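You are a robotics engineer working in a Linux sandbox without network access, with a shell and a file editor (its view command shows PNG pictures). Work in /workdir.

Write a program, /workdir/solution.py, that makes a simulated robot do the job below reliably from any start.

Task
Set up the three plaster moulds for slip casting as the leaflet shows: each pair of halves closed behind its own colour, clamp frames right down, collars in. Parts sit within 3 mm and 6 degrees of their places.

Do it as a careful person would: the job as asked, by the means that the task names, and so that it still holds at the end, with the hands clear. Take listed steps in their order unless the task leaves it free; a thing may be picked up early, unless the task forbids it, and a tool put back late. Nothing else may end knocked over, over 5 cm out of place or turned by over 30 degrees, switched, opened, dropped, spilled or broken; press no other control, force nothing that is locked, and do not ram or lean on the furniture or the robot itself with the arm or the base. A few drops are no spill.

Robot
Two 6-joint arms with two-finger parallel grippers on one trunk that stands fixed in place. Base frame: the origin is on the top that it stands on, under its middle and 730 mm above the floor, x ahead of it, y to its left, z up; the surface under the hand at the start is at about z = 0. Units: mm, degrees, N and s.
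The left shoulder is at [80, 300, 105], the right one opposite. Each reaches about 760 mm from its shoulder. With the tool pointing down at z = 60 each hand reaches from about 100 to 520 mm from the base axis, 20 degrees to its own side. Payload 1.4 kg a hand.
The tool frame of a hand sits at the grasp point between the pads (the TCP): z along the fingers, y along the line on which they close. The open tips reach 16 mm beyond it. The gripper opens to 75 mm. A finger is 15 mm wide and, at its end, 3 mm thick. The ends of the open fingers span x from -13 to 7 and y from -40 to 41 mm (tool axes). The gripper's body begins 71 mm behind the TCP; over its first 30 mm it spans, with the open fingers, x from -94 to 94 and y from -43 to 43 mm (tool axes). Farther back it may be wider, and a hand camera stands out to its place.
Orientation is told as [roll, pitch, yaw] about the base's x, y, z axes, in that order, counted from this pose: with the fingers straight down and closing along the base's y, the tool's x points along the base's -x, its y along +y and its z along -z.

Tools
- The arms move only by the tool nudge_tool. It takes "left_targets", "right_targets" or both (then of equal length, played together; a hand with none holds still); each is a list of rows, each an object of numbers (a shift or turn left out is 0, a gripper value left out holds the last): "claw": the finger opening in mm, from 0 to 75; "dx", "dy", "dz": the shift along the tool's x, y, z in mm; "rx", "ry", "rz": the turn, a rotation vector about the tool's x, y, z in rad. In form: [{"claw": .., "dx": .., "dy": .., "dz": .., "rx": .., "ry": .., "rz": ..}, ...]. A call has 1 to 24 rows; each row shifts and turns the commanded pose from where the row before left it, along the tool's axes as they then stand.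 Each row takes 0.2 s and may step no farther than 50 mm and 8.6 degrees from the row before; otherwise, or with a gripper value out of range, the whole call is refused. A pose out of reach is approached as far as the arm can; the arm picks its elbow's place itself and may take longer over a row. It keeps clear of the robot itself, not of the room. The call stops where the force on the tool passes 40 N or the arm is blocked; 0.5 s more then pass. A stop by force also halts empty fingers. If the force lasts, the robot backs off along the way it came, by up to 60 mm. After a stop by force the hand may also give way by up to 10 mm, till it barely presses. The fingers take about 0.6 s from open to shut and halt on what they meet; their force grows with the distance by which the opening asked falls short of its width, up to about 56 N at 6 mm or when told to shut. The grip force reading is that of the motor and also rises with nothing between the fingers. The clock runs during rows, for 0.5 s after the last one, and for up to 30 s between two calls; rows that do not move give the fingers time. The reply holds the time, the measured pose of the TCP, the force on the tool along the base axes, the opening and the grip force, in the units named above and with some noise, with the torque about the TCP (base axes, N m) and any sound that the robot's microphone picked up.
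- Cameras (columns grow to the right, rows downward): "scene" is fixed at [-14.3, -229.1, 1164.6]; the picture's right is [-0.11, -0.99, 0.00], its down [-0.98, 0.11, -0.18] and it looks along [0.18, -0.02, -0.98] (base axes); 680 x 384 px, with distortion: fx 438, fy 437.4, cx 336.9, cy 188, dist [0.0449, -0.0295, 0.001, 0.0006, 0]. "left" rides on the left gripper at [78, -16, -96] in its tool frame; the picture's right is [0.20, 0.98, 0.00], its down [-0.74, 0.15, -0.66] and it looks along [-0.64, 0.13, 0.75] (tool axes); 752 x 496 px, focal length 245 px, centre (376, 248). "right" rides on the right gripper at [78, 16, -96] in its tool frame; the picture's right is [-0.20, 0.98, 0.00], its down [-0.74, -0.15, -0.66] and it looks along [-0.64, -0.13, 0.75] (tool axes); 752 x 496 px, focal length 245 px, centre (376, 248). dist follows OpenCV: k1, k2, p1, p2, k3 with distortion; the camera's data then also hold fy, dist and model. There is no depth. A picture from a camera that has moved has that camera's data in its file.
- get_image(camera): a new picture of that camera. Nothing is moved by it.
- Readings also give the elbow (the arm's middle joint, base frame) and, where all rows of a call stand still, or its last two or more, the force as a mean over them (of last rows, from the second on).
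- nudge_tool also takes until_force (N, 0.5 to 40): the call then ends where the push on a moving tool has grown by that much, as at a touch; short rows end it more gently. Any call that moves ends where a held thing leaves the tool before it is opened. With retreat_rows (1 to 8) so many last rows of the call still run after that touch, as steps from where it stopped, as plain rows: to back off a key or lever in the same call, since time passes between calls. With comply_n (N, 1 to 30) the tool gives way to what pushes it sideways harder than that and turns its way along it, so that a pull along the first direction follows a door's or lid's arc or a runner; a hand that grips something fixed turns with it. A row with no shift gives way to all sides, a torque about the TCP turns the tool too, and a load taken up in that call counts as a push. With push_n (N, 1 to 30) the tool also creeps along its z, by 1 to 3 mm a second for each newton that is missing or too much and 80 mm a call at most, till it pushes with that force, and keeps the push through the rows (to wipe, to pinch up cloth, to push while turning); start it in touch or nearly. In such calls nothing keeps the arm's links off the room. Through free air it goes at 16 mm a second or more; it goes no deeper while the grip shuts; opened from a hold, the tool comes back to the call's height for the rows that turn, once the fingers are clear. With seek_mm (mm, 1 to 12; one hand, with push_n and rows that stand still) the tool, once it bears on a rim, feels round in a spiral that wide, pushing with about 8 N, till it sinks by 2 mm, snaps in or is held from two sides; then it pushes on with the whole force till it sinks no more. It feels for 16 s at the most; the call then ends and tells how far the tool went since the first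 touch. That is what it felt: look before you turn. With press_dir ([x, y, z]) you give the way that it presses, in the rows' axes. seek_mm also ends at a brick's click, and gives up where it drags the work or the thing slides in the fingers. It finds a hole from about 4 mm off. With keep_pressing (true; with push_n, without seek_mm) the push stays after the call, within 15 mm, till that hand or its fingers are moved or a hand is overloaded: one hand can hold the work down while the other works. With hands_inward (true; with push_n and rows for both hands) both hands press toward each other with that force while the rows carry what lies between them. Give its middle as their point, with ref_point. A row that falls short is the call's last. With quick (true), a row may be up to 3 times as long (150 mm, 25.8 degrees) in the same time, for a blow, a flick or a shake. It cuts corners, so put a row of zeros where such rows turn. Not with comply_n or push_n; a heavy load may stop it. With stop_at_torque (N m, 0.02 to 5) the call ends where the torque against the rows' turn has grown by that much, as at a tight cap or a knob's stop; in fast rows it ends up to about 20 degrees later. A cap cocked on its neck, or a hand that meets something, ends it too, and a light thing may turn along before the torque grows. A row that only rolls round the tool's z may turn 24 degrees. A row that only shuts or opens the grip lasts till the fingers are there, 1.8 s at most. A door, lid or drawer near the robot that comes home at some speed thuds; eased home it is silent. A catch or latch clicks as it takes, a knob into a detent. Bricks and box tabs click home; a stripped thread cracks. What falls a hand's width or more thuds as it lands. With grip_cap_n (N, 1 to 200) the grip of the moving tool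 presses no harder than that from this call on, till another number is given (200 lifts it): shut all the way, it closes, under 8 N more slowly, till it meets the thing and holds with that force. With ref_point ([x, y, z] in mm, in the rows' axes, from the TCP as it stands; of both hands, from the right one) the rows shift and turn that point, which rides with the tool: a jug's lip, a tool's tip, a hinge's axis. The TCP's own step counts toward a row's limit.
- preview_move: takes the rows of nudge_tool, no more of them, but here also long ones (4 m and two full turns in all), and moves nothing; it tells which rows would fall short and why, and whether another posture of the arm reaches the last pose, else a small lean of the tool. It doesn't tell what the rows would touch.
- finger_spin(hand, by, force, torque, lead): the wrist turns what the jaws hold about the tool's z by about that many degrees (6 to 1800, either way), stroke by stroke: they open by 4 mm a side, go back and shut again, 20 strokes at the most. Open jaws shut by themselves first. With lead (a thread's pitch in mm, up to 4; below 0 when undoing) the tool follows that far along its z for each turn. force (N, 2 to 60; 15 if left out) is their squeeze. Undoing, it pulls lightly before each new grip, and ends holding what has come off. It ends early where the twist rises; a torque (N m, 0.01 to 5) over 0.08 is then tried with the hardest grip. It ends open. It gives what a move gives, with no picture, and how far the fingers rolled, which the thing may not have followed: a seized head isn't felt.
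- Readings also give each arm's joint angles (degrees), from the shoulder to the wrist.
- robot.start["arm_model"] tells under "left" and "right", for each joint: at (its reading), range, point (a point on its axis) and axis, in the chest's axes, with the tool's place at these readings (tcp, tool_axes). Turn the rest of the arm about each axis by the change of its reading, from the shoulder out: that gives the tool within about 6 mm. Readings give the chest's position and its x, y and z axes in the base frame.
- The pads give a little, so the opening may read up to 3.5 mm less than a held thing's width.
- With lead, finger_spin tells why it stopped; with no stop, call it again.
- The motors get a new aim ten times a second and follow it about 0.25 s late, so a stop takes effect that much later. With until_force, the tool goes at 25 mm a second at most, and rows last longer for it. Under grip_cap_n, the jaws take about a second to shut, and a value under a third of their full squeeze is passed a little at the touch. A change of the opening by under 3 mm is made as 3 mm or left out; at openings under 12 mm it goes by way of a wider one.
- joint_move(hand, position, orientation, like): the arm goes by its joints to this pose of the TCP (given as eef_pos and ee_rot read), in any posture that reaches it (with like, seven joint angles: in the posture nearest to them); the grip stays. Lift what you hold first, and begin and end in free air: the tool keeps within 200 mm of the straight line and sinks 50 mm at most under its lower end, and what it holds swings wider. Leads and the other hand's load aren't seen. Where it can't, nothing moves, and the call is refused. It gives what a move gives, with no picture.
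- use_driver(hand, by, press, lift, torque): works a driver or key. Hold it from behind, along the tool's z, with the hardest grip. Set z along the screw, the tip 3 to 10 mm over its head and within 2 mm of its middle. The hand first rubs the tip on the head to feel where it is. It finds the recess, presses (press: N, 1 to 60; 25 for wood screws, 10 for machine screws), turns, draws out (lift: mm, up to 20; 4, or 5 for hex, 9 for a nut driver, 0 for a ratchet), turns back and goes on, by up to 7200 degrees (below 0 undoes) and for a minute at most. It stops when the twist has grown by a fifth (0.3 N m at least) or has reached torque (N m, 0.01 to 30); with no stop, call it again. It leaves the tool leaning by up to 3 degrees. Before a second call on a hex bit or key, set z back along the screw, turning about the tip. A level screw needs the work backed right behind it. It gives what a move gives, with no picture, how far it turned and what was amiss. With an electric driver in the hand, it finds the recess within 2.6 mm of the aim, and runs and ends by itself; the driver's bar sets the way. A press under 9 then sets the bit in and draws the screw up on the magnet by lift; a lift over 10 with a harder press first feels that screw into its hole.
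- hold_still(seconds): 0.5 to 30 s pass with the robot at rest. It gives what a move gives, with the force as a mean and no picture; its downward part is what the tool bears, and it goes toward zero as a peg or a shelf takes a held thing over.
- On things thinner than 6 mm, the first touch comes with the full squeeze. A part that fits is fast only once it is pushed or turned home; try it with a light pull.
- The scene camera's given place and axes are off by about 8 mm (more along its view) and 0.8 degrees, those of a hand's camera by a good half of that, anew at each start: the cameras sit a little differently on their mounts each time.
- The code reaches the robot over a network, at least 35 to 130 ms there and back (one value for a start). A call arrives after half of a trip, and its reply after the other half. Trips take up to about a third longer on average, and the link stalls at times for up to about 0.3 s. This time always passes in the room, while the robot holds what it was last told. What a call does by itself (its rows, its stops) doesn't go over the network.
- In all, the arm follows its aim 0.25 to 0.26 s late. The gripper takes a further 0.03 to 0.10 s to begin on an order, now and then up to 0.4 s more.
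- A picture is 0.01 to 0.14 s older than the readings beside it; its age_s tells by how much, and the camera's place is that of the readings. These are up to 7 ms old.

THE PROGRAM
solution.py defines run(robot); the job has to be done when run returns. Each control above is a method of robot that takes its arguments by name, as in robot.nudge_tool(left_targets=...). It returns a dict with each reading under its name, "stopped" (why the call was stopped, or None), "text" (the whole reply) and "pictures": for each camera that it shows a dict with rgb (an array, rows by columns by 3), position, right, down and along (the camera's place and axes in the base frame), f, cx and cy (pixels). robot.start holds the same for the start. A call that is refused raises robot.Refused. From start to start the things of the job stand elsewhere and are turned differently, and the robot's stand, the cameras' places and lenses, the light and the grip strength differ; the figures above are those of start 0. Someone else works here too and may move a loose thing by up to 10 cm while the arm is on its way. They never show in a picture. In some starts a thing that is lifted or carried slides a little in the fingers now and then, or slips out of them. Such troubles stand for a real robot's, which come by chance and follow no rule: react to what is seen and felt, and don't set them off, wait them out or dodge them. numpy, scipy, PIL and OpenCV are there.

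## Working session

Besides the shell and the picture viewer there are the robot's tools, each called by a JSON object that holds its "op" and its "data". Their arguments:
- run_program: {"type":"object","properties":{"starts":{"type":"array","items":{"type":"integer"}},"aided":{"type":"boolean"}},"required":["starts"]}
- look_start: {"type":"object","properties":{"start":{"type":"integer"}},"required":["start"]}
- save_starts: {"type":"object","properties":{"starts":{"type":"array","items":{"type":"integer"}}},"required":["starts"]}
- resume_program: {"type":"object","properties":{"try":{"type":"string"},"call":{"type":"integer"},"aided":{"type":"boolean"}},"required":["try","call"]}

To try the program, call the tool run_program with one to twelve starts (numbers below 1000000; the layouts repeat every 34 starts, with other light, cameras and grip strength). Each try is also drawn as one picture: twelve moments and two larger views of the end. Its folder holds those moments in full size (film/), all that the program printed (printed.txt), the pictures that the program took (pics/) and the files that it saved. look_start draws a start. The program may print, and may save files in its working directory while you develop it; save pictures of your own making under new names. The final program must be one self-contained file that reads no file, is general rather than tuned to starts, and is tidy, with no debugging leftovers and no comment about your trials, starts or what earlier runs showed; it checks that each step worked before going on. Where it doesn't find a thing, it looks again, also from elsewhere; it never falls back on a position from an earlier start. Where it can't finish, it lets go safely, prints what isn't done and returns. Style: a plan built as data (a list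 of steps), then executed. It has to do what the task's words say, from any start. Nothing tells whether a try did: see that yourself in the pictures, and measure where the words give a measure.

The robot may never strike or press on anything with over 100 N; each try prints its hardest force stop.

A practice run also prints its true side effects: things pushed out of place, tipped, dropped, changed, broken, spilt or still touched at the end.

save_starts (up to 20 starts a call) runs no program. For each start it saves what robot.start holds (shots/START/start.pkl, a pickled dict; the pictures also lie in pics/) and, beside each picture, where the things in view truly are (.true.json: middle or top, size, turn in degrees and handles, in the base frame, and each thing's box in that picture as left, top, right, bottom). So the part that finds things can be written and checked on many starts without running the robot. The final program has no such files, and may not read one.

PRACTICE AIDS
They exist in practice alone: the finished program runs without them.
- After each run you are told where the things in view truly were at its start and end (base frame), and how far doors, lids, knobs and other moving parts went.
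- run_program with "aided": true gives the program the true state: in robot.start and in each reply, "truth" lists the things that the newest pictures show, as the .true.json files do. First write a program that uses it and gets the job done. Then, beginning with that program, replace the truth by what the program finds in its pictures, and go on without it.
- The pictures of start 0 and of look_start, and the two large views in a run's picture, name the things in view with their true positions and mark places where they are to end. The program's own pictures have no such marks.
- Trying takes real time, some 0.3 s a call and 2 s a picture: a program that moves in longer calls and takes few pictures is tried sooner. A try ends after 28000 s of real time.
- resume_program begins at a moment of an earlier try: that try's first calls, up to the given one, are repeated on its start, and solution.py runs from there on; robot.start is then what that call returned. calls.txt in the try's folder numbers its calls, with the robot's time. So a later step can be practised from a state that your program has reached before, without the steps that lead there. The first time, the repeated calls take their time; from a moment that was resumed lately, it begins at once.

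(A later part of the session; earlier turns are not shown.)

{"op": "run_program", "data": {"starts": [136,137,140,141,149,150,154,156,158,162,163,164], "aided": true}}

```text
start 136: the program ran to its end; ended at 512 s after 376 calls; force stops 0; side effects: none; picture: runs/020_start136/film.png
truly, at the start (base frame, mm): casting bed middle [108.0, -158.0, 17.0], turned 169.0 degrees; mould foot middle [104.0, -34.0, 17.0], turned 43.0 degrees; short mould half middle [196.0, -37.0, 32.0], turned -105.0 degrees; short mould half middle [285.0, -539.0, 32.0], turned -91.0 degrees; clamp frame middle [184.0, -578.0, 17.0], turned -91.0 degrees; pouring collar middle [385.0, -131.0, 22.0], turned 4.0 degrees; mould foot middle [170.0, -659.0, 18.0], turned 78.0 degrees; tall mould half middle [192.0, -464.0, 44.0], turned -72.0 degrees; tall mould half middle [260.0, 139.0, 44.0], turned 10.0 degrees; clamp frame middle [386.0, -492.0, 17.0], turned -91.0 degrees; pouring collar middle [394.0, 23.0, 22.0], turned -91.0 degrees; mould foot middle [178.0, 159.0, 19.0], turned 15.0 degrees; medium mould half middle [308.0, -645.0, 38.0], turned 33.0 degrees; clamp frame middle [384.0, -587.0, 17.0], turned -91.0 degrees; pouring collar middle [377.0, 111.0, 22.0], turned -68.0 degrees; mould parts board middle [290.0, -250.0, 5.0], turned -91.0 degrees
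truly, at the end (base frame, mm): casting bed middle [108.0, -158.0, 17.0], turned 169.0 degrees; mould foot middle [209.0, -181.0, 36.0], turned -11.0 degrees; short mould half middle [194.0, -178.0, 64.0], turned 167.0 degrees; short mould half middle [219.0, -184.0, 66.0], turned -14.0 degrees; clamp frame middle [184.0, -578.0, 17.0], turned -91.0 degrees; mould foot middle [3.0, -142.0, 25.0], turned 80.0 degrees; tall mould half middle [116.0, -162.0, 73.0], turned -10.0 degrees; tall mould half middle [260.0, 139.0, 44.0], turned 10.0 degrees; clamp frame middle [386.0, -492.0, 17.0], turned -91.0 degrees; pouring collar middle [394.0, 23.0, 22.0], turned -91.0 degrees; mould foot middle [106.0, -160.0, 31.0], turned -100.0 degrees; medium mould half middle [-15.0, -138.0, 60.0], turned 170.0 degrees; medium mould half middle [13.0, -144.0, 62.0], turned -10.0 degrees; clamp frame middle [384.0, -587.0, 17.0], turned -91.0 degrees; pouring collar middle [377.0, 111.0, 22.0], turned -68.0 degrees; mould parts board middle [290.0, -250.0, 5.0], turned -91.0 degrees
Not done: right half of the blue mould, closed pair of the red mould, closed pair of the blue mould, closed pair of the green mould, frame of the red mould, frame of the blue mould, frame of the green mould, collar of the red mould, collar of the blue mould, collar of the green mould, check of the red mould, check of the blue mould, check of the green mould.

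start 137: the program ran to its end; ended at 1347 s after 961 calls; force stops 0; side effects: none; picture: runs/020_start137/film.png
truly, at the start (base frame, mm): casting bed middle [204.0, 26.0, 18.0], turned 126.0 degrees; mould foot middle [247.0, 233.0, 21.0], turned 15.0 degrees; short mould half middle [361.0, 276.0, 32.0], turned -59.0 degrees; short mould half middle [356.0, -174.0, 32.0], turned -139.0 degrees; clamp frame middle [255.0, -280.0, 17.0], turned -90.0 degrees; pouring collar middle [455.0, 250.0, 22.0], turned -90.0 degrees; mould foot middle [338.0, -337.0, 21.0], turned -92.0 degrees; tall mould half middle [120.0, -178.0, 35.0], turned -105.0 degrees; tall mould half middle [368.0, 465.0, 41.0], turned -130.0 degrees; clamp frame middle [463.0, -177.0, 17.0], turned 100.0 degrees; pouring collar middle [455.0, 325.0, 22.0], turned -90.0 degrees; medium mould half middle [199.0, -366.0, 35.0], turned -33.0 degrees; medium mould half middle [339.0, 354.0, 38.0], turned 121.0 degrees; clamp frame middle [455.0, -285.0, 17.0], turned -90.0 degrees; pouring collar middle [442.0, 420.0, 22.0], turned 51.0 degrees; mould parts board middle [355.0, 50.0, 5.0], turned -90.0 degrees
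truly, at the end (base frame, mm): casting bed middle [205.0, 26.0, 18.0], turned 126.0 degrees; mould foot middle [203.0, 23.0, 31.0], turned -144.0 degrees; short mould half middle [257.0, -52.0, 61.0], turned 125.0 degrees; short mould half middle [272.0, -73.0, 61.0], turned -55.0 degrees; clamp frame middle [143.0, 108.0, 82.0], turned -54.0 degrees; pouring collar middle [205.0, 23.0, 113.0], turned -157.0 degrees; mould foot middle [264.0, -62.0, 32.0], turned 36.0 degrees; tall mould half middle [211.0, 13.0, 73.0], turned -55.0 degrees; tall mould half middle [196.0, 33.0, 73.0], turned 125.0 degrees; clamp frame middle [204.0, 23.0, 94.0], turned 125.0 degrees; pouring collar middle [265.0, -63.0, 89.0], turned -95.0 degrees; mould foot middle [142.0, 109.0, 31.0], turned 126.0 degrees; medium mould half middle [151.0, 98.0, 67.0], turned -54.0 degrees; medium mould half middle [135.0, 119.0, 67.0], turned 125.0 degrees; clamp frame middle [264.0, -63.0, 70.0], turned -55.0 degrees; pouring collar middle [143.0, 108.0, 101.0], turned 75.0 degrees
All three moulds are set up.

start 140: the program ran to its end; ended at 1134 s after 838 calls; force stops 0; side effects: none; picture: runs/020_start140/film.png
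truly, at the start (base frame, mm): casting bed middle [287.0, 85.0, 18.0], turned -173.0 degrees; mould foot middle [183.0, 330.0, 19.0], turned -136.0 degrees; short mould half middle [133.0, 201.0, 23.0], turned -133.0 degrees; short mould half middle [75.0, -99.0, 23.0], turned -101.0 degrees; clamp frame middle [255.0, -230.0, 17.0], turned -90.0 degrees; pouring collar middle [466.0, 231.0, 22.0], turned 145.0 degrees; mould foot middle [165.0, -262.0, 17.0], turned -106.0 degrees; tall mould half middle [293.0, -369.0, 35.0], turned -79.0 degrees; tall mould half middle [351.0, 496.0, 44.0], turned -36.0 degrees; clamp frame middle [455.0, -140.0, 17.0], turned -90.0 degrees; pouring collar middle [455.0, 375.0, 22.0], turned -90.0 degrees; medium mould half middle [412.0, -358.0, 29.0], turned -97.0 degrees; medium mould half middle [301.0, 357.0, 38.0], turned 6.0 degrees; clamp frame middle [455.0, -235.0, 17.0], turned -90.0 degrees; pouring collar middle [447.0, 459.0, 22.0], turned 103.0 degrees; mould parts board middle [355.0, 100.0, 5.0], turned -90.0 degrees
truly, at the end (base frame, mm): casting bed middle [287.0, 85.0, 18.0], turned -173.0 degrees; mould foot middle [288.0, 82.0, 31.0], turned -83.0 degrees; short mould half middle [379.0, 93.0, 61.0], turned -173.0 degrees; short mould half middle [404.0, 96.0, 61.0], turned 7.0 degrees; clamp frame middle [392.0, 94.0, 70.0], turned -84.0 degrees; pouring collar middle [288.0, 81.0, 113.0], turned 62.0 degrees; mould foot middle [183.0, 68.0, 31.0], turned -83.0 degrees; tall mould half middle [275.0, 80.0, 73.0], turned -173.0 degrees; tall mould half middle [300.0, 83.0, 73.0], turned 8.0 degrees; clamp frame middle [288.0, 82.0, 94.0], turned 8.0 degrees; pouring collar middle [392.0, 94.0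, 89.0], turned -35.0 degrees; mould foot middle [392.0, 95.0, 32.0], turned -173.0 degrees; medium mould half middle [170.0, 65.0, 67.0], turned -173.0 degrees; medium mould half middle [196.0, 69.0, 67.0], turned 7.0 degrees; clamp frame middle [184.0, 67.0, 82.0], turned 7.0 degrees; pouring collar middle [183.0, 67.0, 101.0], turned 38.0 degrees
All three moulds are set up.

start 141: the program ran to its end; ended at 1158 s after 855 calls; force stops 0; side effects: none; picture: runs/020_start141/film.png
truly, at the start (base frame, mm): casting bed middle [271.0, 62.0, 18.0], turned -81.0 degrees; mould foot middle [168.0, 284.0, 17.0], turned 37.0 degrees; short mould half middle [355.0, 284.0, 32.0], turned 90.0 degrees; short mould half middle [377.0, -260.0, 32.0], turned 29.0 degrees; clamp frame middle [275.0, -286.0, 17.0], turned -171.0 degrees; pouring collar middle [465.0, 257.0, 22.0], turned -96.0 degrees; mould foot middle [244.0, -165.0, 21.0], turned 160.0 degrees; tall mould half middle [72.0, -157.0, 35.0], turned 48.0 degrees; tall mould half middle [355.0, 401.0, 44.0], turned -90.0 degrees; clamp frame middle [455.0, -190.0, 17.0], turned -90.0 degrees; pouring collar middle [455.0, 325.0, 22.0], turned -90.0 degrees; mould foot middle [230.0, 445.0, 21.0], turned 28.0 degrees; medium mould half middle [316.0, -423.0, 29.0], turned -107.0 degrees; medium mould half middle [355.0, 343.0, 38.0], turned -90.0 degrees; clamp frame middle [455.0, -285.0, 17.0], turned -90.0 degrees; pouring collar middle [458.0, 418.0, 22.0], turned 33.0 degrees
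truly, at the end (base frame, mm): casting bed middle [271.0, 61.0, 18.0], turned -81.0 degrees; mould foot middle [275.0, 63.0, 31.0], turned -171.0 degrees; short mould half middle [254.0, 178.0, 61.0], turned 99.0 degrees; short mould half middle [258.0, 153.0, 61.0], turned -81.0 degrees; clamp frame middle [256.0, 165.0, 70.0], turned -171.0 degrees; pouring collar middle [255.0, 166.0, 89.0], turned -70.0 degrees; mould foot middle [291.0, -41.0, 32.0], turned 99.0 degrees; tall mould half middle [278.0, 50.0, 73.0], turned -80.0 degrees; tall mould half middle [273.0, 75.0, 73.0], turned 99.0 degrees; clamp frame middle [292.0, -42.0, 82.0], turned -82.0 degrees; pouring collar middle [275.0, 62.0, 113.0], turned -152.0 degrees; mould foot middle [257.0, 166.0, 32.0], turned -81.0 degrees; medium mould half middle [293.0, -55.0, 67.0], turned -82.0 degrees; medium mould half middle [289.0, -29.0, 67.0], turned 98.0 degrees; clamp frame middle [275.0, 63.0, 94.0], turned 100.0 degrees; pouring collar middle [293.0, -42.0, 101.0], turned 89.0 degrees
All three moulds are set up.

start 149: the program ran to its end; ended at 1125 s after 853 calls; force stops 0; side effects: none; picture: runs/020_start149/film.png
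truly, at the start (base frame, mm): casting bed middle [236.0, 124.0, 18.0], turned 151.0 degrees; mould foot middle [175.0, 359.0, 18.0], turned -127.0 degrees; short mould half middle [272.0, 393.0, 32.0], turned 16.0 degrees; short mould half middle [368.0, -279.0, 23.0], turned 78.0 degrees; clamp frame middle [255.0, -180.0, 17.0], turned -90.0 degrees; pouring collar middle [470.0, 271.0, 22.0], turned -61.0 degrees; mould foot middle [223.0, -43.0, 21.0], turned -10.0 degrees; tall mould half middle [373.0, -161.0, 44.0], turned -131.0 degrees; tall mould half middle [330.0, 538.0, 44.0], turned -170.0 degrees; clamp frame middle [455.0, -90.0, 17.0], turned -90.0 degrees; pouring collar middle [455.0, 425.0, 22.0], turned -90.0 degrees; mould foot middle [234.0, 541.0, 21.0], turned -142.0 degrees; medium mould half middle [239.0, -276.0, 34.0], turned 3.0 degrees; medium mould half middle [355.0, 443.0, 38.0], turned -90.0 degrees; clamp frame middle [455.0, -185.0, 17.0], turned -90.0 degrees; pouring collar middle [455.0, 500.0, 22.0], turned -90.0 degrees
truly, at the end (base frame, mm): casting bed middle [237.0, 124.0, 18.0], turned 151.0 degrees; mould foot middle [144.0, 172.0, 31.0], turned 150.0 degrees; short mould half middle [338.0, 62.0, 61.0], turned -29.0 degrees; short mould half middle [315.0, 74.0, 61.0], turned 151.0 degrees; clamp frame middle [236.0, 120.0, 94.0], turned -120.0 degrees; pouring collar middle [326.0, 67.0, 89.0], turned -91.0 degrees; mould foot middle [235.0, 121.0, 31.0], turned -119.0 degrees; tall mould half middle [224.0, 126.0, 73.0], turned 151.0 degrees; tall mould half middle [246.0, 114.0, 73.0], turned -30.0 degrees; clamp frame middle [327.0, 69.0, 70.0], turned -29.0 degrees; pouring collar middle [236.0, 120.0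, 113.0], turned -104.0 degrees; mould foot middle [327.0, 69.0, 32.0], turned -29.0 degrees; medium mould half middle [133.0, 179.0, 67.0], turned 150.0 degrees; medium mould half middle [155.0, 166.0, 67.0], turned -30.0 degrees; clamp frame middle [144.0, 172.0, 82.0], turned -30.0 degrees; pouring collar middle [144.0, 171.0, 101.0], turned 150.0 degrees
All three moulds are set up.

start 150: the program ran to its end; ended at 1218 s after 945 calls; force stops 0; side effects: none; picture: runs/020_start150/film.png
truly, at the start (base frame, mm): casting bed middle [192.0, -122.0, 18.0], turned 172.0 degrees; mould foot middle [175.0, 30.0, 18.0], turned -87.0 degrees; short mould half middle [269.0, 13.0, 32.0], turned 63.0 degrees; short mould half middle [330.0, -438.0, 32.0], turned -49.0 degrees; clamp frame middle [242.0, -521.0, 17.0], turned 24.0 degrees; pouring collar middle [442.0, -79.0, 22.0], turned -50.0 degrees; mould foot middle [176.0, -439.0, 18.0], turned -176.0 degrees; tall mould half middle [255.0, -652.0, 14.0], turned 120.0 degrees; tall mould half middle [355.0, 151.0, 44.0], turned -90.0 degrees; clamp frame middle [471.0, -463.0, 17.0], turned -177.0 degrees; pouring collar middle [448.0, 68.0, 22.0], turned -31.0 degrees; mould foot middle [167.0, 120.0, 17.0], turned 2.0 degrees; medium mould half middle [386.0, -610.0, 35.0], turned -119.0 degrees; medium mould half middle [355.0, 93.0, 38.0], turned -90.0 degrees; clamp frame middle [455.0, -535.0, 17.0], turned -90.0 degrees; pouring collar middle [455.0, 150.0, 22.0], turned -90.0 degrees
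truly, at the end (base frame, mm): casting bed middle [191.0, -122.0, 18.0], turned 172.0 degrees; mould foot middle [86.0, -110.0, 26.0], turned -8.0 degrees; short mould half middle [303.0, -143.0, 67.0], turned -8.0 degrees; short mould half middle [277.0, -139.0, 66.0], turned 172.0 degrees; clamp frame middle [186.0, -126.0, 94.0], turned -98.0 degrees; pouring collar middle [82.0, -110.0, 95.0], turned 60.0 degrees; mould foot middle [190.0, -125.0, 31.0], turned 172.0 degrees; tall mould half middle [174.0, -124.0, 72.0], turned 172.0 degrees; tall mould half middle [199.0, -127.0, 74.0], turned -8.0 degrees; clamp frame middle [290.0, -141.0, 76.0], turned -98.0 degrees; pouring collar middle [184.0, -127.0, 113.0], turned -9.0 degrees; mould foot middle [293.0, -140.0, 37.0], turned -9.0 degrees; medium mould half middle [72.0, -108.0, 61.0], turned 171.0 degrees; medium mould half middle [97.0, -112.0, 62.0], turned -9.0 degrees; clamp frame middle [84.0, -110.0, 76.0], turned 81.0 degrees; pouring collar middle [288.0, -140.0, 94.0], turned 130.0 degrees
All three moulds are set up.

start 154: the program ran to its end; ended at 835 s after 601 calls; force stops 0; side effects: none; picture: runs/020_start154/film.png
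truly, at the start (base frame, mm): casting bed middle [296.0, 171.0, 18.0], turned -180.0 degrees; mould foot middle [157.0, 337.0, 16.0], turned 72.0 degrees; short mould half middle [228.0, 426.0, 32.0], turned 95.0 degrees; short mould half middle [164.0, -154.0, 28.0], turned 44.0 degrees; clamp frame middle [255.0, -130.0, 17.0], turned -90.0 degrees; pouring collar middle [455.0, 400.0, 22.0], turned -90.0 degrees; mould foot middle [251.0, -3.0, 21.0], turned 22.0 degrees; tall mould half middle [130.0, 24.0, 35.0], turned -16.0 degrees; tall mould half middle [315.0, 561.0, 44.0], turned -67.0 degrees; clamp frame middle [455.0, -40.0, 17.0], turned -90.0 degrees; pouring collar middle [453.0, 529.0, 22.0], turned -101.0 degrees; mould foot middle [224.0, 560.0, 21.0], turned 75.0 degrees; medium mould half middle [304.0, -255.0, 29.0], turned 1.0 degrees; medium mould half middle [351.0, 460.0, 38.0], turned -87.0 degrees; clamp frame middle [464.0, -118.0, 17.0], turned 167.0 degrees; pouring collar middle [442.0, 593.0, 22.0], turned -74.0 degrees
truly, at the end (base frame, mm): casting bed middle [296.0, 171.0, 18.0], turned -180.0 degrees; mould foot middle [192.0, 168.0, 32.0], turned 0.0 degrees; short mould half middle [414.0, 168.0, 61.0], turned 0.0 degrees; short mould half middle [389.0, 168.0, 61.0], turned 180.0 degrees; clamp frame middle [402.0, 167.0, 70.0], turned -180.0 degrees; mould foot middle [401.0, 168.0, 32.0], turned -90.0 degrees; tall mould half middle [283.0, 167.0, 73.0], turned 180.0 degrees; tall mould half middle [308.0, 168.0, 73.0], turned 0.0 degrees; clamp frame middle [455.0, -40.0, 17.0], turned -90.0 degrees; pouring collar middle [453.0, 529.0, 22.0], turned -101.0 degrees; mould foot middle [296.0, 168.0, 32.0], turned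 180.0 degrees; medium mould half middle [179.0, 168.0, 67.0], turned -179.0 degrees; medium mould half middle [204.0, 168.0, 67.0], turned 1.0 degrees; clamp frame middle [464.0, -118.0, 17.0], turned 167.0 degrees; pouring collar middle [442.0, 593.0, 22.0], turned -74.0 degrees; rust red t-shirt middle [307.0, -397.0, 43.0], its own corners (two of the hem, then the upper outer ends) [[213.0, -405.0, 3.0], [317.0, -379.0, 2.0], [226.0, -526.0, 12.0], [238.0, -338.0, 1.0]], the middle of its top edge [417.0, -429.0, 5.0], 12% lying open
Not done: frame of the blue mould, frame of the green mould, collar of the red mould, collar of the blue mould, collar of the green mould, check of the red mould, check of the blue mould, check of the green mould.

start 156: the program ran to its end; ended at 780 s after 526 calls; force stops 0; side effects: none; picture: runs/020_start156/film.png
truly, at the start (base frame, mm): casting bed middle [245.0, 6.0, 18.0], turned -164.0 degrees; mould foot middle [267.0, 206.0, 21.0], turned -55.0 degrees; short mould half middle [72.0, 153.0, 23.0], turned -147.0 degrees; short mould half middle [323.0, -269.0, 32.0], turned -56.0 degrees; clamp frame middle [228.0, -348.0, 17.0], turned -91.0 degrees; pouring collar middle [441.0, 177.0, 22.0], turned -91.0 degrees; tall mould half middle [405.0, -476.0, 15.0], turned 145.0 degrees; tall mould half middle [316.0, 350.0, 44.0], turned 109.0 degrees; clamp frame middle [431.0, -263.0, 17.0], turned -91.0 degrees; pouring collar middle [443.0, 252.0, 22.0], turned -91.0 degrees; mould foot middle [166.0, 316.0, 18.0], turned 150.0 degrees; medium mould half middle [282.0, -449.0, 34.0], turned 159.0 degrees; medium mould half middle [349.0, 260.0, 38.0], turned -33.0 degrees; clamp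 frame middle [424.0, -337.0, 17.0], turned -93.0 degrees; pouring collar middle [435.0, 375.0, 22.0], turned 10.0 degrees; mould parts board middle [336.0, -20.0, 5.0], turned -91.0 degrees
truly, at the end (base frame, mm): casting bed middle [245.0, 6.0, 18.0], turned -164.0 degrees; mould foot middle [246.0, 3.0, 32.0], turned 105.0 degrees; short mould half middle [360.0, 35.0, 61.0], turned 15.0 degrees; short mould half middle [333.0, 27.0, 61.0], turned -165.0 degrees; clamp frame middle [228.0, -348.0, 17.0], turned -91.0 degrees; pouring collar middle [441.0, 177.0, 22.0], turned -91.0 degrees; mould foot middle [346.0, 31.0, 32.0], turned -164.0 degrees; tall mould half middle [405.0, -476.0, 15.0], turned 145.0 degrees; tall mould half middle [258.0, 6.0, 73.0], turned 16.0 degrees; clamp frame middle [431.0, -263.0, 17.0], turned -91.0 degrees; pouring collar middle [443.0, 252.0, 22.0], turned -91.0 degrees; mould foot middle [145.0, -25.0, 31.0], turned 105.0 degrees; medium mould half middle [132.0, -30.0, 67.0], turned -164.0 degrees; medium mould half middle [158.0, -22.0, 67.0], turned 16.0 degrees; clamp frame middle [424.0, -337.0, 17.0], turned -93.0 degrees; pouring collar middle [435.0, 375.0, 22.0], turned 10.0 degrees
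Not done: right half of the blue mould, closed pair of the red mould, closed pair of the blue mould, closed pair of the green mould, frame of the red mould, frame of the blue mould, frame of the green mould, collar of the red mould, collar of the blue mould, collar of the green mould, check of the red mould, check of the blue mould, check of the green mould.

start 158: the program ran to its end; ended at 1071 s after 810 calls; force stops 0; side effects: none; picture: runs/020_start158/film.png
truly, at the start (base frame, mm): casting bed middle [267.0, 43.0, 18.0], turned 7.0 degrees; mould foot middle [182.0, 198.0, 21.0], turned -48.0 degrees; short mould half middle [278.0, 268.0, 32.0], turned 90.0 degrees; short mould half middle [356.0, -286.0, 32.0], turned -86.0 degrees; clamp frame middle [241.0, -221.0, 17.0], turned -90.0 degrees; pouring collar middle [420.0, 225.0, 22.0], turned -14.0 degrees; mould foot middle [217.0, -86.0, 21.0], turned -15.0 degrees; tall mould half middle [315.0, -191.0, 44.0], turned -170.0 degrees; tall mould half middle [334.0, 504.0, 44.0], turned 50.0 degrees; clamp frame middle [440.0, -130.0, 17.0], turned -90.0 degrees; pouring collar middle [432.0, 393.0, 22.0], turned 89.0 degrees; mould foot middle [225.0, 379.0, 21.0], turned -165.0 degrees; medium mould half middle [331.0, 413.0, 38.0], turned -38.0 degrees; clamp frame middle [441.0, -225.0, 17.0], turned -90.0 degrees; pouring collar middle [439.0, 460.0, 22.0], turned -90.0 degrees; mould parts board middle [340.0, 110.0, 5.0], turned -90.0 degrees
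truly, at the end (base frame, mm): casting bed middle [267.0, 43.0, 18.0], turned 7.0 degrees; mould foot middle [162.0, 32.0, 31.0], turned -83.0 degrees; short mould half middle [150.0, 31.0, 61.0], turned -173.0 degrees; short mould half middle [175.0, 34.0, 61.0], turned 7.0 degrees; clamp frame middle [372.0, 59.0, 82.0], turned -82.0 degrees; pouring collar middle [267.0, 46.0, 113.0], turned -80.0 degrees; mould foot middle [371.0, 59.0, 32.0], turned 7.0 degrees; tall mould half middle [254.0, 45.0, 73.0], turned -173.0 degrees; tall mould half middle [279.0, 48.0, 73.0], turned 7.0 degrees; clamp frame middle [163.0, 32.0, 70.0], turned 7.0 degrees; pouring collar middle [163.0, 31.0, 89.0], turned 94.0 degrees; mould foot middle [266.0, 47.0, 31.0], turned -172.0 degrees; medium mould half middle [384.0, 60.0, 67.0], turned 8.0 degrees; medium mould half middle [359.0, 57.0, 67.0], turned -172.0 degrees; clamp frame middle [267.0, 46.0, 94.0], turned 7.0 degrees; pouring collar middle [371.0, 59.0, 101.0], turned 171.0 degrees
All three moulds are set up.

start 162: the program ran to its end; ended at 536 s after 385 calls; force stops 0; side effects: none; picture: runs/020_start162/film.png
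truly, at the start (base frame, mm): casting bed middle [274.0, 83.0, 18.0], turned -155.0 degrees; mould foot middle [253.0, 249.0, 21.0], turned -122.0 degrees; short mould half middle [339.0, 325.0, 32.0], turned 91.0 degrees; short mould half middle [161.0, -249.0, 28.0], turned -109.0 degrees; clamp frame middle [284.0, -249.0, 17.0], turned 102.0 degrees; pouring collar middle [435.0, 242.0, 22.0], turned -57.0 degrees; mould foot middle [156.0, -146.0, 17.0], turned -155.0 degrees; tall mould half middle [368.0, -140.0, 44.0], turned 178.0 degrees; tall mould half middle [376.0, 487.0, 44.0], turned 170.0 degrees; clamp frame middle [447.0, -147.0, 17.0], turned -89.0 degrees; pouring collar middle [438.0, 368.0, 22.0], turned -89.0 degrees; mould foot middle [204.0, 477.0, 21.0], turned 74.0 degrees; medium mould half middle [361.0, -245.0, 38.0], turned -52.0 degrees; medium mould half middle [338.0, 385.0, 38.0], turned -89.0 degrees; clamp frame middle [448.0, -242.0, 17.0], turned -89.0 degrees; pouring collar middle [437.0, 443.0, 22.0], turned -89.0 degrees
truly, at the end (base frame, mm): casting bed middle [274.0, 83.0, 18.0], turned -155.0 degrees; mould foot middle [370.0, 126.0, 32.0], turned 115.0 degrees; short mould half middle [383.0, 131.0, 61.0], turned 25.0 degrees; short mould half middle [148.0, -269.0, 18.0], turned 61.0 degrees; clamp frame middle [284.0, -249.0, 17.0], turned 102.0 degrees; pouring collar middle [435.0, 242.0, 22.0], turned -57.0 degrees; tall mould half middle [291.0, 88.0, 73.0], turned 24.0 degrees; clamp frame middle [447.0, -147.0, 17.0], turned -89.0 degrees; pouring collar middle [438.0, 368.0, 22.0], turned -89.0 degrees; medium mould half middle [168.0, 30.0, 67.0], turned -155.0 degrees; pouring collar middle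 [437.0, 443.0, 22.0], turned -89.0 degrees; rust red t-shirt middle [307.0, -497.0, 44.0], its own corners (two of the hem, then the upper outer ends) [[213.0, -505.0, 3.0], [317.0, -479.0, 2.0], [226.0, -626.0, 12.0], [238.0, -438.0, 1.0]], the middle of its top edge [417.0, -529.0, 5.0], 12% lying open; mould parts board middle [343.0, 92.0, 5.0], turned -89.0 degrees
Not done: right half of the red mould, closed pair of the red mould, closed pair of the blue mould, closed pair of the green mould, frame of the red mould, frame of the blue mould, frame of the green mould, collar of the red mould, collar of the blue mould, collar of the green mould, check of the red mould, check of the blue mould, check of the green mould.

start 163: the program ran to its end; ended at 1231 s after 909 calls; force stops 0; side effects: none; picture: runs/020_start163/film.png
truly, at the start (base frame, mm): casting bed middle [230.0, 102.0, 18.0], turned 92.0 degrees; mould foot middle [355.0, 322.0, 21.0], turned 59.0 degrees; short mould half middle [147.0, 307.0, 15.0], turned 43.0 degrees; short mould half middle [346.0, -231.0, 32.0], turned -112.0 degrees; clamp frame middle [255.0, -230.0, 17.0], turned -90.0 degrees; pouring collar middle [463.0, 187.0, 22.0], turned -29.0 degrees; mould foot middle [253.0, -313.0, 18.0], turned -64.0 degrees; tall mould half middle [355.0, -126.0, 44.0], turned 90.0 degrees; tall mould half middle [323.0, 475.0, 44.0], turned 24.0 degrees; clamp frame middle [455.0, -140.0, 17.0], turned -90.0 degrees; pouring collar middle [459.0, 365.0, 22.0], turned 169.0 degrees; medium mould half middle [168.0, -144.0, 34.0], turned -83.0 degrees; medium mould half middle [355.0, 393.0, 38.0], turned -90.0 degrees; clamp frame middle [437.0, -220.0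, 17.0], turned 107.0 degrees; pouring collar middle [480.0, 452.0, 22.0], turned -128.0 degrees; mould parts board middle [355.0, 100.0, 5.0], turned -90.0 degrees
truly, at the end (base frame, mm): casting bed middle [230.0, 102.0, 18.0], turned 92.0 degrees; mould foot middle [227.0, 102.0, 31.0], turned 92.0 degrees; short mould half middle [230.0, 10.0, 61.0], turned 91.0 degrees; short mould half middle [231.0, -15.0, 61.0], turned -89.0 degrees; clamp frame middle [231.0, -2.0, 70.0], turned -179.0 degrees; pouring collar middle [231.0, -3.0, 89.0], turned 84.0 degrees; mould foot middle [224.0, 207.0, 31.0], turned 91.0 degrees; tall mould half middle [227.0, 114.0, 73.0], turned 93.0 degrees; tall mould half middle [228.0, 88.0, 73.0], turned -87.0 degrees; clamp frame middle [224.0, 207.0, 82.0], turned 2.0 degrees; pouring collar middle [225.0, 207.0, 101.0], turned -129.0 degrees; mould foot middle [231.0, -2.0, 32.0], turned 2.0 degrees; medium mould half middle [224.0, 220.0, 67.0], turned 92.0 degrees; medium mould half middle [225.0, 195.0, 67.0], turned -88.0 degrees; clamp frame middle [228.0, 101.0, 94.0], turned -87.0 degrees; pouring collar middle [228.0, 100.0, 113.0], turned -157.0 degrees
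All three moulds are set up.

start 164: the program ran to its end; ended at 1326 s after 1083 calls; force stops 0; side effects: none; picture: runs/020_start164/film.png
truly, at the start (base frame, mm): casting bed middle [191.0, 125.0, 18.0], turned 171.0 degrees; mould foot middle [248.0, 277.0, 21.0], turned -90.0 degrees; short mould half middle [348.0, 276.0, 32.0], turned 90.0 degrees; short mould half middle [332.0, -255.0, 32.0], turned 27.0 degrees; clamp frame middle [252.0, -288.0, 17.0], turned -90.0 degrees; pouring collar middle [455.0, 148.0, 22.0], turned -36.0 degrees; tall mould half middle [361.0, 438.0, 44.0], turned 30.0 degrees; clamp frame middle [451.0, -197.0, 17.0], turned -90.0 degrees; pouring collar middle [448.0, 318.0, 22.0], turned -90.0 degrees; mould foot middle [165.0, 325.0, 17.0], turned -90.0 degrees; medium mould half middle [395.0, -426.0, 29.0], turned -152.0 degrees; medium mould half middle [347.0, 336.0, 38.0], turned -90.0 degrees; clamp frame middle [452.0, -292.0, 17.0], turned -90.0 degrees; pouring collar middle [447.0, 393.0, 22.0], turned -90.0 degrees; rust red t-shirt middle [307.0, -547.0, 44.0], its own corners (two of the hem, then the upper outer ends) [[213.0, -555.0, 3.0], [317.0, -529.0, 2.0], [226.0, -676.0, 12.0], [238.0, -488.0, 1.0]], the middle of its top edge [417.0, -579.0, 5.0], 12% lying open; mould parts board middle [349.0, 42.0, 5.0], turned -90.0 degrees
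truly, at the end (base frame, mm): casting bed middle [187.0, 125.0, 18.0], turned 169.0 degrees; mould foot middle [82.0, 141.0, 26.0], turned -11.0 degrees; short mould half middle [272.0, 106.0, 66.0], turned 168.0 degrees; short mould half middle [298.0, 100.0, 67.0], turned -12.0 degrees; clamp frame middle [78.0, 142.0, 76.0], turned -100.0 degrees; pouring collar middle [77.0, 142.0, 95.0], turned -136.0 degrees; mould foot middle [287.0, 102.0, 37.0], turned -101.0 degrees; tall mould half middle [169.0, 125.0, 72.0], turned 169.0 degrees; tall mould half middle [194.0, 120.0, 74.0], turned -11.0 degrees; clamp frame middle [284.0, 103.0, 76.0], turned -12.0 degrees; pouring collar middle [283.0, 104.0, 95.0], turned -114.0 degrees; mould foot middle [184.0, 122.0, 32.0], turned 169.0 degrees; medium mould half middle [67.0, 144.0, 61.0], turned 170.0 degrees; medium mould half middle [92.0, 140.0, 62.0], turned -10.0 degrees; clamp frame middle [180.0, 122.0, 94.0], turned -11.0 degrees; pouring collar middle [179.0, 122.0, 113.0], turned -83.0 degrees
All three moulds are set up.
```

```bash
cd /workdir && cp -r src old/v6 2>/dev/null; for s in 136 154; do echo "#### $s"; grep "==" runs/020_start$s/log.txt | cut -c1-190 | grep -v "== risk" | tail -60; done
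```

```text
#### 136
== SCENE missing []
== DO foot of the green mould right True 2.20 [ 176. -661.   15.] 10 56
== RESULT foot of the green mould [-0.5 0.7 -0.2 0.5 0.4 0.1] []
== DO foot of the blue mould left True 3.50 [179. 160.  18.] 20 56
== RESULT foot of the blue mould [0.3 -0.3 -0.7 0.1 -0.1 0.3] []
== DO foot of the red mould right True 4.00 [106. -32.  16.] 10 56
== RESULT foot of the red mould [1.0 0.9 -0.9 0.1 -0.3 0.1] []
== DO left half of the blue mould right True 1.10 [ 198. -464.   44.] 0 56
== RESULT left half of the blue mould [-0.6 -1.7 1.3 -0.1 0.5 0.5] []
== DO left half of the green mould right True 2.60 [295.  44.  38.] 10 56
== RESULT left half of the green mould [-0.3 -0.2 -0.1 0.2 0.5 0.4] []
== DO left half of the red mould right True 0.00 [ 290. -538.   32.] 0 56
== RESULT left half of the red mould [0.2 1.0 -0.2 0.1 -0.1 -0.2] []
== DO right half of the green mould right True 1.80 [ 315. -641.   39.] 10 56
== RESULT right half of the green mould [3.4 -0.4 -0.2 0.3 -0.1 1.0] ['[-0.1 -0.1 0.4 0.3 0.3 0.6]']
== DO right half of the red mould right True 2.00 [197. -37.  33.] 0 56
== RESULT right half of the red mould [5.0 1.4 0.8 -0.2 0.3 -0.6] ['[1.0 0.3 0.1 0.1 -0.1 -1.2]']
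== SEEN foot of the red mould [0.2 0.7 -0.7 0.0 -0.1 0.2] []
== SEEN left half of the red mould [-0.0 0.5 0.1 0.2 -0.1 -1.6] [0.93, 0.82]
== SEEN right half of the red mould [4.8 1.6 0.6 -0.4 -0.2 -0.7] [0.88, 0.88]
== UNDO right half of the red mould
== DO right half of the red mould right True 2.00 [ 191. -177.   65.] 10 56
== RESULT right half of the red mould [1.8 0.3 -0.3 -0.0 -0.3 -2.0] ['[0.6 0.1 -0.4 0.1 -0.2 -2.2]']
== TROUBLE there is no way to do the right half of the blue mould
== TROUBLE there is no way to do the right half of the blue mould
== TROUBLE there is no way to do the right half of the blue mould
== TROUBLE there is no way to do the right half of the blue mould
== TROUBLE there is no way to do the right half of the blue mould
== TROUBLE there is no way to do the right half of the blue mould
== TROUBLE there is no way to do the right half of the blue mould
== TROUBLE there is no way to do the right half of the blue mould
== TROUBLE there is no way to do the right half of the blue mould
== TROUBLE there is no way to do the right half of the blue mould
== TROUBLE there is no way to do the right half of the blue mould
== END cpu 94.70
#### 154
== DO foot of the green mould left True 0.00 [114. 477.  12.] 0 56
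== RESULT foot of the green mould [0.7 -0.5 -0.8 0.3 -0.2 0.0] []
== DO left half of the blue mould left True 0.10 [300. 562.  44.] 0 56
== RESULT left half of the blue mould [0.6 -0.1 0.5 0.5 -0.1 0.3] []
== DO left half of the red mould left True 0.20 [213. 429.  32.] 0 56
== RESULT left half of the red mould [-1.4 -0.3 0.6 0.5 -0.0 -0.4] []
== DO left half of the green mould left True 0.50 [335. 461.  38.] 0 56
== RESULT left half of the green mould [-0.6 -0.4 0.5 0.4 -0.2 0.4] []
== DO right half of the red mould left True 2.70 [ 152. -152.   29.] 20 56
== RESULT right half of the red mould [0.3 -0.5 -0.6 0.2 -0.7 0.5] ['[-2.7 -0.3 0.1 0.2 -0.2 -0.3]']
== DO right half of the blue mould right True 4.00 [117.  24.  35.] 30 56
== TROUBLE there is no free way
== PUT AWAY [217.  37.   9.]
== LOST blue half [225.  28.  44.]
== SCENE missing []
== DO right half of the blue mould left False 5.30 [230.  27.  44.] 0 56
== DO right half of the blue mould left True 1.30 [230.  55.  44.] 10 56
== RESULT right half of the blue mould [2.4 0.7 0.6 0.5 0.1 0.8] ['[0.2 0.0 0.0 0.4 -0.2 0.6]']
== DO right half of the green mould right False 5.10 [ 295. -253.   30.] 0 56
== DO right half of the green mould left True 0.30 [317. -51.  38.] 10 56
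== RESULT right half of the green mould [2.3 0.2 0.8 0.6 0.4 6.1] ['[-0.5 -0.5 0.3 0.4 0.0 0.5]']
== SEEN foot of the green mould [0.4 -0.8 0.2 0.0 0.4 0.3] [0.77]
== SEEN left half of the green mould [-1.2 -0.9 0.8 -0.1 0.0 0.9] [0.84, 0.9]
== SEEN right half of the green mould [5.0 -0.3 0.5 0.4 -0.1 9.8] [0.9, 0.95]
== UNDO right half of the green mould
== DO right half of the green mould left True 0.60 [160. 166.  67.] 10 56
== RESULT right half of the green mould [-0.1 -0.8 0.3 -0.1 0.0 0.6] ['[-1.9 -0.3 0.9 -0.2 -0.5 0.8]']
== DO closed pair of the red mould left True 0.00 [390. 171.  59.] 0 50
== RESULT closed pair of the red mould [-0.1 -0.3 0.1 0.6 0.2 -0.2] []
== DO closed pair of the blue mould left True 0.30 [282. 169.  74.] 10 50
== RESULT closed pair of the blue mould [0.6 -1.2 0.4 -0.4 -0.3 -0.0] []
== DO closed pair of the green mould left True 0.30 [180. 168.  67.] 10 50
== RESULT closed pair of the green mould [-1.0 -1.4 0.4 -0.4 0.2 0.7] []
== DO frame of the red mould left True 0.30 [ 244. -129.   17.] 10 58
== RESULT frame of the red mould [0.2 -0.5 0.8 1.0 -1.1 -0.4] ['[0.2 -1.4 0.1 0.2 0.0 -0.2]']
== DO frame of the blue mould left True 2.00 [444. -38.  17.] 20 58
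== TROUBLE the frame is not where it was
== LOST frame [444. -38.  17.]
== TROUBLE the left arm was stopped: out of reach
== LOST frame [444. -38.  17.]
== TROUBLE a frame is nowhere to be seen
== LOST frame [444. -38.  17.]
== TROUBLE a frame is nowhere to be seen
== LOST frame [444. -38.  17.]
== TROUBLE a frame is nowhere to be seen
== LOST frame [444. -38.  17.]
== TROUBLE a frame is nowhere to be seen
== LOST frame [444. -38.  17.]
== TROUBLE a frame is nowhere to be seen
== LOST frame [444. -38.  17.]
== TROUBLE a frame is nowhere to be seen
== LOST frame [444. -38.  17.]
== TROUBLE a frame is nowhere to be seen
== LOST frame [444. -38.  17.]
== TROUBLE a frame is nowhere to be seen
== LOST frame [444. -38.  17.]
== TROUBLE a frame is nowhere to be seen
== LOST frame [444. -38.  17.]
== TROUBLE a frame is nowhere to be seen
== END cpu 295.33
```

```bash
cd /workdir && cat src/j_job.py
```

```text
# ---------------------------------------------------------------- the job

SEARCHED = [np.array([x, y, 20.0]) for x in (60, 230, 400) for y in range(-500, 501, 200)]
LEVEL = np.array([1, 1, 0, 0, 0, 1])
NUDGED = spread((2, 2, 0.1), (0.05, 0.05, 0.7))     # how far the bed may have gone since it was last seen


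class Job:
    PATIENCE = 12                     # troubles without getting any further, before it gives up

    def __init__(self, robot, stages):
        self.hands, self.stages = Hands(robot), stages
        self.world, self.sight = self.hands.world, self.hands.sight
        self.done, self.placed, self.doubted = set(), {}, set()
        self.redone = dict.fromkeys(POCKETS, 0)
        self.chance = np.random.default_rng(0)

    @property
    def bed(self):
        return next((thing for thing in self.world.things if thing.shape is BED_SHAPE), None)

    def step(self, stage, colour):
        return next((s for steps in self.stages for s in steps if (s.stage, s.colour) == (stage, colour)), None)

    def mould(self, colour):
        return [thing for step, thing in self.placed.items() if step.colour == colour]

    def loose(self):
        return [thing for thing in self.world.things if thing.shape.radius < 100 and not thing.absent
                and thing not in self.placed.values()]

    def strays(self):
        """The loose things that lie on the bed, the topmost first."""
        back, bounds = inv(self.bed.pose), np.ptp(BED_SHAPE.outline[:, :2], axis=0) / 2 + 5
        return sorted((t for t in self.loose() if (np.abs(apply(back, t.centre) - BED_SHAPE.centre)[:2] < bounds).all()),
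                      key=lambda t: -t.centre[2])

    def misfit(self, step, thing, place=None):
        """How a thing lies against the step's place, in the bed's axes."""
        seen = inv(self.bed.pose) @ (thing.pose if place is None else place)
        errors = np.array([offset(step.place, seen @ twin) for twin in thing.shape.twins])
        return errors[np.abs(errors[:, 5]).argmin()] * (1, 1, 1, 1, 1, thing.shape is not COLLAR_SHAPE)

    def sits(self, step, thing, leeway=0.0):
        """Whether a thing is in the step's place; a half may still have some way to go."""
        error = self.misfit(step, thing)
        return (not thing.lost and not (step.pairs and thing.misses > 2)
                and norm(error[:2]) < 2.9 + 2 * bool(step.gap) + leeway and -4 < error[2] < 2.6 + leeway
                and max(norm(error[3:5]), abs(error[5])) < (4.5 + leeway) * DEG)

    def base(self, step):
        """What the step's part comes to stand on."""
        stage = "foot" if step.gap else step.fits
        return self.placed.get(self.step(stage, step.colour), self.bed)

    def rocks(self, colour):
        """Whether a load in that pocket may tip the bed over the board's edge, one way or the other."""
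        depth = on_board(self.sight.board.pose, apply(self.bed.pose, POCKETS[colour] * X))
        return depth > -10 if angle(self.bed.pose[:3, 2], Z) > 1.5 * DEG else depth < 10

    def goal(self, step):
        """The step's place, lined up with the part that it has to fit."""
        other = self.step(step.fits, step.colour)
        shift = step.follows * LEVEL * self.misfit(other, self.placed[other]) if other else np.zeros(6)
        return self.bed.pose @ stepped(step.place, shift) @ pose(-step.gap * X)

    def take_stock(self):
        views = self.hands.survey()
        self.sight.settle(views)
        self.sight.take_stock(views)
        self.sight.cloth = self.sight.clutter(views)
        log_scene(self)  #DEV

    def search(self, shape, near=None):
        """Looks for a thing of that shape: first around a place where it was, then all over the table."""
        spots = [(spot + self.chance.uniform(-50, 50, 3) * (1, 1, 0), 2) for spot in SEARCHED]
        if near is not None:
            spots = [(np.r_[near[:2], 20], 5), *sorted(spots, key=lambda spot: norm(spot[0] - near))]
        views, wanted = [], self.sight.missing()[shape]
        for spot, count in spots:
            for i, (view, _) in enumerate(self.hands.views_of(spot, count)):
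                views = views[-11:] + [view]
                if len(views) > 1:
                    self.sight.take_stock(views, POSSIBLE if len(views) > 3 else SURE, True, i in (2, 4))
                if self.sight.missing().get(shape, 0) < wanted:
                    log_scene(self)  #DEV
                    return
        raise Trouble(f"a {shape.name} is nowhere to be seen")

    def recover(self, thing):
        """Looks for a thing that has left its place; it may have knocked against what stood near."""
        log("== LOST", thing.shape.name, thing.centre.round())  #DEV
        riders = {rider: inv(thing.pose) @ rider.pose for rider in self.placed.values() if thing is self.bed}
        for rider in riders:
            rider.absent = True
        for other in self.loose():
            if norm((other.centre - thing.centre)[:2]) < 120:
                self.world.loosen(other, spread((3, 3, 0.2), (0.2, 0.2, 4)))
        self.doubted.update(step.colour for step, part in self.placed.items()
                            if part in riders or norm((part.centre - thing.centre)[:2]) < 130)
        self.search(thing.shape, thing.centre)
        for rider, place in riders.items():
            self.world.put(rider, thing.pose @ place, spread((1, 1, 0.2), (0.2, 0.2, 1.5)), rider.base)

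    def halves(self, colour):
        return [self.step("left half", colour), self.step("right half", colour)]

    def join(self, step, couple):
        """From now on, the two halves of a mould count as one thing."""
        self.world.things = [thing for thing in self.world.things if thing not in couple.members]
        for half in self.halves(step.colour):
            del self.placed[half]
        return self.world.add(step.shape, couple.pose, spread((1, 1, 0.3), 0.5), self.base(step))

    def split(self, step, pair):
        """A pair that may have come apart counts as two halves again."""
        log("== SPLIT", step.colour)  #DEV
        self.world.things.remove(pair)
        for half in self.halves(step.colour):
            place = pair.pose @ pose(turn=half.place[:3, :3]) @ pose(-0.5 * X)
            self.placed[half] = self.world.add(half.shape, place, spread((2, 1, 0.5), (0.5, 0.5, 2)), self.base(half))
        self.doubted.add(step.colour)

    def undo(self, step):
        """Strikes off a step, and the later ones of the same mould."""
        log("== UNDO", step)  #DEV
        order = [other for steps in self.stages for other in steps if other.colour == step.colour]
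        for other in reversed(order[order.index(step):]):
            self.done.discard(other)
            self.placed.pop(other, None)
            for pair in [thing for thing in self.world.things if other.pairs and thing.shape is other.shape]:
                self.split(other, pair)

    def inspect(self, colour):
        """Looks at a mould from two sides, and strikes off the steps whose parts are not in their places."""
        spot = apply(self.bed.pose, (POCKETS[colour], 0, 50))
        things = self.mould(colour) + [thing for thing in self.strays() if norm((thing.centre - spot)[:2]) < 50]
        uppers = [thing for thing in things if thing.shape is not FOOT_SHAPE] or things
        plays = {thing: step.play for step, thing in self.placed.items()}
        self.world.loosen(self.bed, NUDGED)
        for thing in uppers:
            play = min(1.5, plays.get(thing, np.inf) / 3)
            self.world.loosen(thing, spread((play, play, 0.8), (0.5, 0.5, 1.3 * play)))
        looks = [fits for _, fits in self.hands.views_of(spot, 2, self.bed, *uppers)]
        if not looks:
            raise Trouble(f"the {colour} mould can't be looked at")
        for thing in uppers:
            if max((fits[thing].support for fits in looks if thing in fits), default=1) < 0.45:
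                thing.lose()
        self.doubted.discard(colour)
        for step, thing in list(self.placed.items()):
            if step.colour == colour: log("== SEEN", step, show(self.misfit(step, thing)), [round(f[thing].support, 2) for f in looks if thing in f])  #DEV
            if thing in uppers and step in self.done and not self.sits(step, thing, 0.3 * min(self.redone[colour], 3)):
                self.redone[colour] += 1
                self.undo(step)

    def candidates(self, steps):
        """The things that the steps could be done with, and those on the bed that have to be cleared away first."""
        strays, shapes = self.strays(), [step.shape for step in steps]
        if steps[0].pairs and not strays:
            return [Couple(step.shape, [self.placed[half] for half in self.halves(step.colour)]) for step in steps], []
        wanted = [thing for thing in strays or self.loose() if thing.shape in shapes]
        return wanted, [thing for thing in strays if thing not in wanted
                        or sum(norm((thing.centre - other.centre)[:2]) < 60 for other in strays) > 1]

    def choose(self, steps):
        """The cheapest next move for any of the steps, with its thing and its step; or one that clears the way."""
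        (wanted, blocking), options = self.candidates(steps), []
        for thing in () if blocking else wanted:
            router = Router(self.sight, thing, self.hands.risk)
            for step in (step for step in steps if step.shape is thing.shape):
                move = router.route(ending(router, step, self.bed.pose @ step.place, self.mould(step.colour)))
                if move:
                    options.append((move.cost + 6 * self.rocks(step.colour), move, thing, step))
        if not options:
            near = [thing for thing in self.loose() if any(0 < norm(thing.centre - w.centre) < 100 for w in wanted)]
            moves = {thing: Router(self.sight, thing, self.hands.risk).removal() for thing in blocking[:1] or near}
            options = [(move.cost, move, thing, None) for thing, move in moves.items() if move]
        if not options:
            raise Trouble(f"there is no way to do the {steps[0]}")
        return min(options, key=lambda option: option[0])[1:]

    def take(self, move, thing, step):
        """Gets a thing into the fingers; two halves are pressed shut by that, and become a pair."""
        couple = isinstance(thing, Couple)
        if couple:
            self.doubted.add(step.colour)
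        held = self.hands.grasp(thing, move)
        if held is None:
            if couple:
                self.undo(self.step("right half", step.colour))
            else:
                thing.lose()
            raise Trouble(f"the {thing.shape.name} was not gripped well")
        self.hands.load = Load(self.join(step, thing) if couple else thing, move, held)

    def do(self, move, thing, step):
        hands, bed = self.hands, self.bed
        log("== DO", step or thing.shape.name, move.arm.hand, move.final, round(move.cost, 1), thing.centre.round(), round(angle(move.grip.pose[:3, 2], -Z) / DEG), move.grip.width); log_scene(self, 0)  #DEV
        self.take(move, thing, step)
        thing = hands.load.thing
        if not move.final:
            hands.lift()
            return hands.set_down(move.goal)
        side = min(thing.shape.twins, key=lambda twin: norm(offset(bed.pose @ step.place @ twin, move.goal)[3:]))
        watched = [bed, *self.mould(step.colour)]

        def goal():
            return self.goal(step) @ side

        if (np.abs(hands.error(goal())) < slack(6, 6, 10, 10)).all():
            hands.look(*watched)
        else:
            hands.lift()
            hands.bring(goal() @ pose(-step.slide * X), max(step.depth + 16, 22))
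            hands.confirm(bed, NUDGED)
            if step.slide:
                hands.align(lambda: goal() @ pose((-step.slide / 3, 0, 3.5)), slack(2, 2, 2, 2), watched, 1)
        self.doubted.add(step.colour)
        if not step.depth:
            hands.land(goal, 1.4 if step.gap else 1.0, watched)
        elif not hands.insert(goal, step.depth, watched, 3 if step.shape is FRAME_SHAPE else 5):
            if step.shape is FRAME_SHAPE:
                self.undo(self.step(step.fits, step.colour))
            raise Trouble(f"the {step} does not go in")
        base = self.base(step)
        self.world.loosen(bed, NUDGED / 8)
        for part in watched[1:]:
            if part.shape is not FOOT_SHAPE and part.base.shape is FOOT_SHAPE:
                self.world.loosen(part, spread((1, 1, 0.05), (0.05, 0.05, 1)))
        aside, play = np.clip(-in_axes(goal()) @ hands.error(goal()), -step.play, step.play), min(1, step.play * 0.7)
        hands.release(goal() @ stepped(np.eye(4), LEVEL * aside), spread((play, play, 1.2), (1, 1, 1.5)), base)
        log("== RESULT", step, show(self.misfit(step, thing)), [show(self.misfit(s, t)) for s, t in self.placed.items() if t in watched[2:]])  #DEV
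        self.done.add(step)
        self.placed[step] = thing
        if all(self.sits(other, part) for other, part in self.placed.items() if other.colour == step.colour):
            self.doubted.discard(step.colour)
            seated = bed.pose @ stepped(step.place, LEVEL * self.misfit(step, thing))
            self.world.put(thing, seated, spread((0.8 * play, 0.8 * play, 0.3), (0.3, 0.3, 1.2)), base)

    def put_away(self):
        """Sets the load down on free ground, or else where it came from; it has to be made out afresh there."""
        load = self.hands.load
        load.thing.pose = self.world.tool(self.hands.arm) @ load.pose
        place = Router(self.sight, load.thing, self.hands.risk).refuge(load.move)
        log("== PUT AWAY", place is not None and place[:3, 3].round())  #DEV
        self.hands.set_down(load.origin if place is None else place)
        if not self.bed.lost:
            load.thing.lose()

    def advance(self, steps):
        """Puts right what a trouble has left, or else does the next thing toward these steps."""
        for thing in self.loose():
            if thing.misses > 2:
                thing.lose()
        for colour, shape in PAIR_SHAPES.items():
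            if any(thing.lost and thing.shape is shape for thing in self.world.things):
                return self.undo(self.step("closed pair", colour))
        lost = [thing for thing in self.world.things if thing.lost]
        unseen = [step.shape for step in steps if step.shape in self.sight.missing()]
        if not self.bed:
            self.search(BED_SHAPE)
        elif self.bed.lost:
            self.recover(self.bed)
        elif self.hands.load:
            self.put_away()
        elif self.doubted:
            self.inspect(min(self.doubted))
        elif lost:
            self.recover(lost[0])
        elif unseen:
            self.search(unseen[0])
        elif not steps[0].shape:
            self.inspect(steps[0].colour)
            self.done.update(steps[:self.open_steps() == steps])
        else:
            self.do(*self.choose(steps))

    def open_steps(self):
        """What is left of the first stage that is not done."""
        return next(filter(None, ([step for step in steps if step not in self.done] for steps in self.stages)), [])

    def run(self):
        self.take_stock()
        troubles = furthest = 0
        while (self.open_steps() or self.doubted) and troubles < self.PATIENCE:
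            before = len(self.done)
            try:
                self.advance(self.open_steps())
                troubles += len(self.done) < before
            except Trouble as trouble:
                log("== TROUBLE", trouble); log_scene(self, 0)  #DEV
                troubles += 1
                self.hands.back_off()
            if len(self.done) > furthest:
                troubles, furthest = 0, len(self.done)
        self.finish()

    def finish(self):
        """Leaves the hands empty and clear, and tells what is not done."""
        for action in (self.put_away, self.hands.lay_down):
            with contextlib.suppress(Trouble):
                if self.hands.load:
                    action()
        with contextlib.suppress(Trouble):
            self.hands.use(None)
        undone = [str(step) for stage in self.stages for step in stage
                  if step not in self.done or step in self.placed and not self.sits(step, self.placed[step], 0.3)]
        undone += [f"a new look at the {colour} mould" for colour in sorted(self.doubted)]
        print(f"Not done: {', '.join(undone)}." if undone else "All three moulds are set up.")


def run(robot):
    Job(robot, leaflet_steps()).run()
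```

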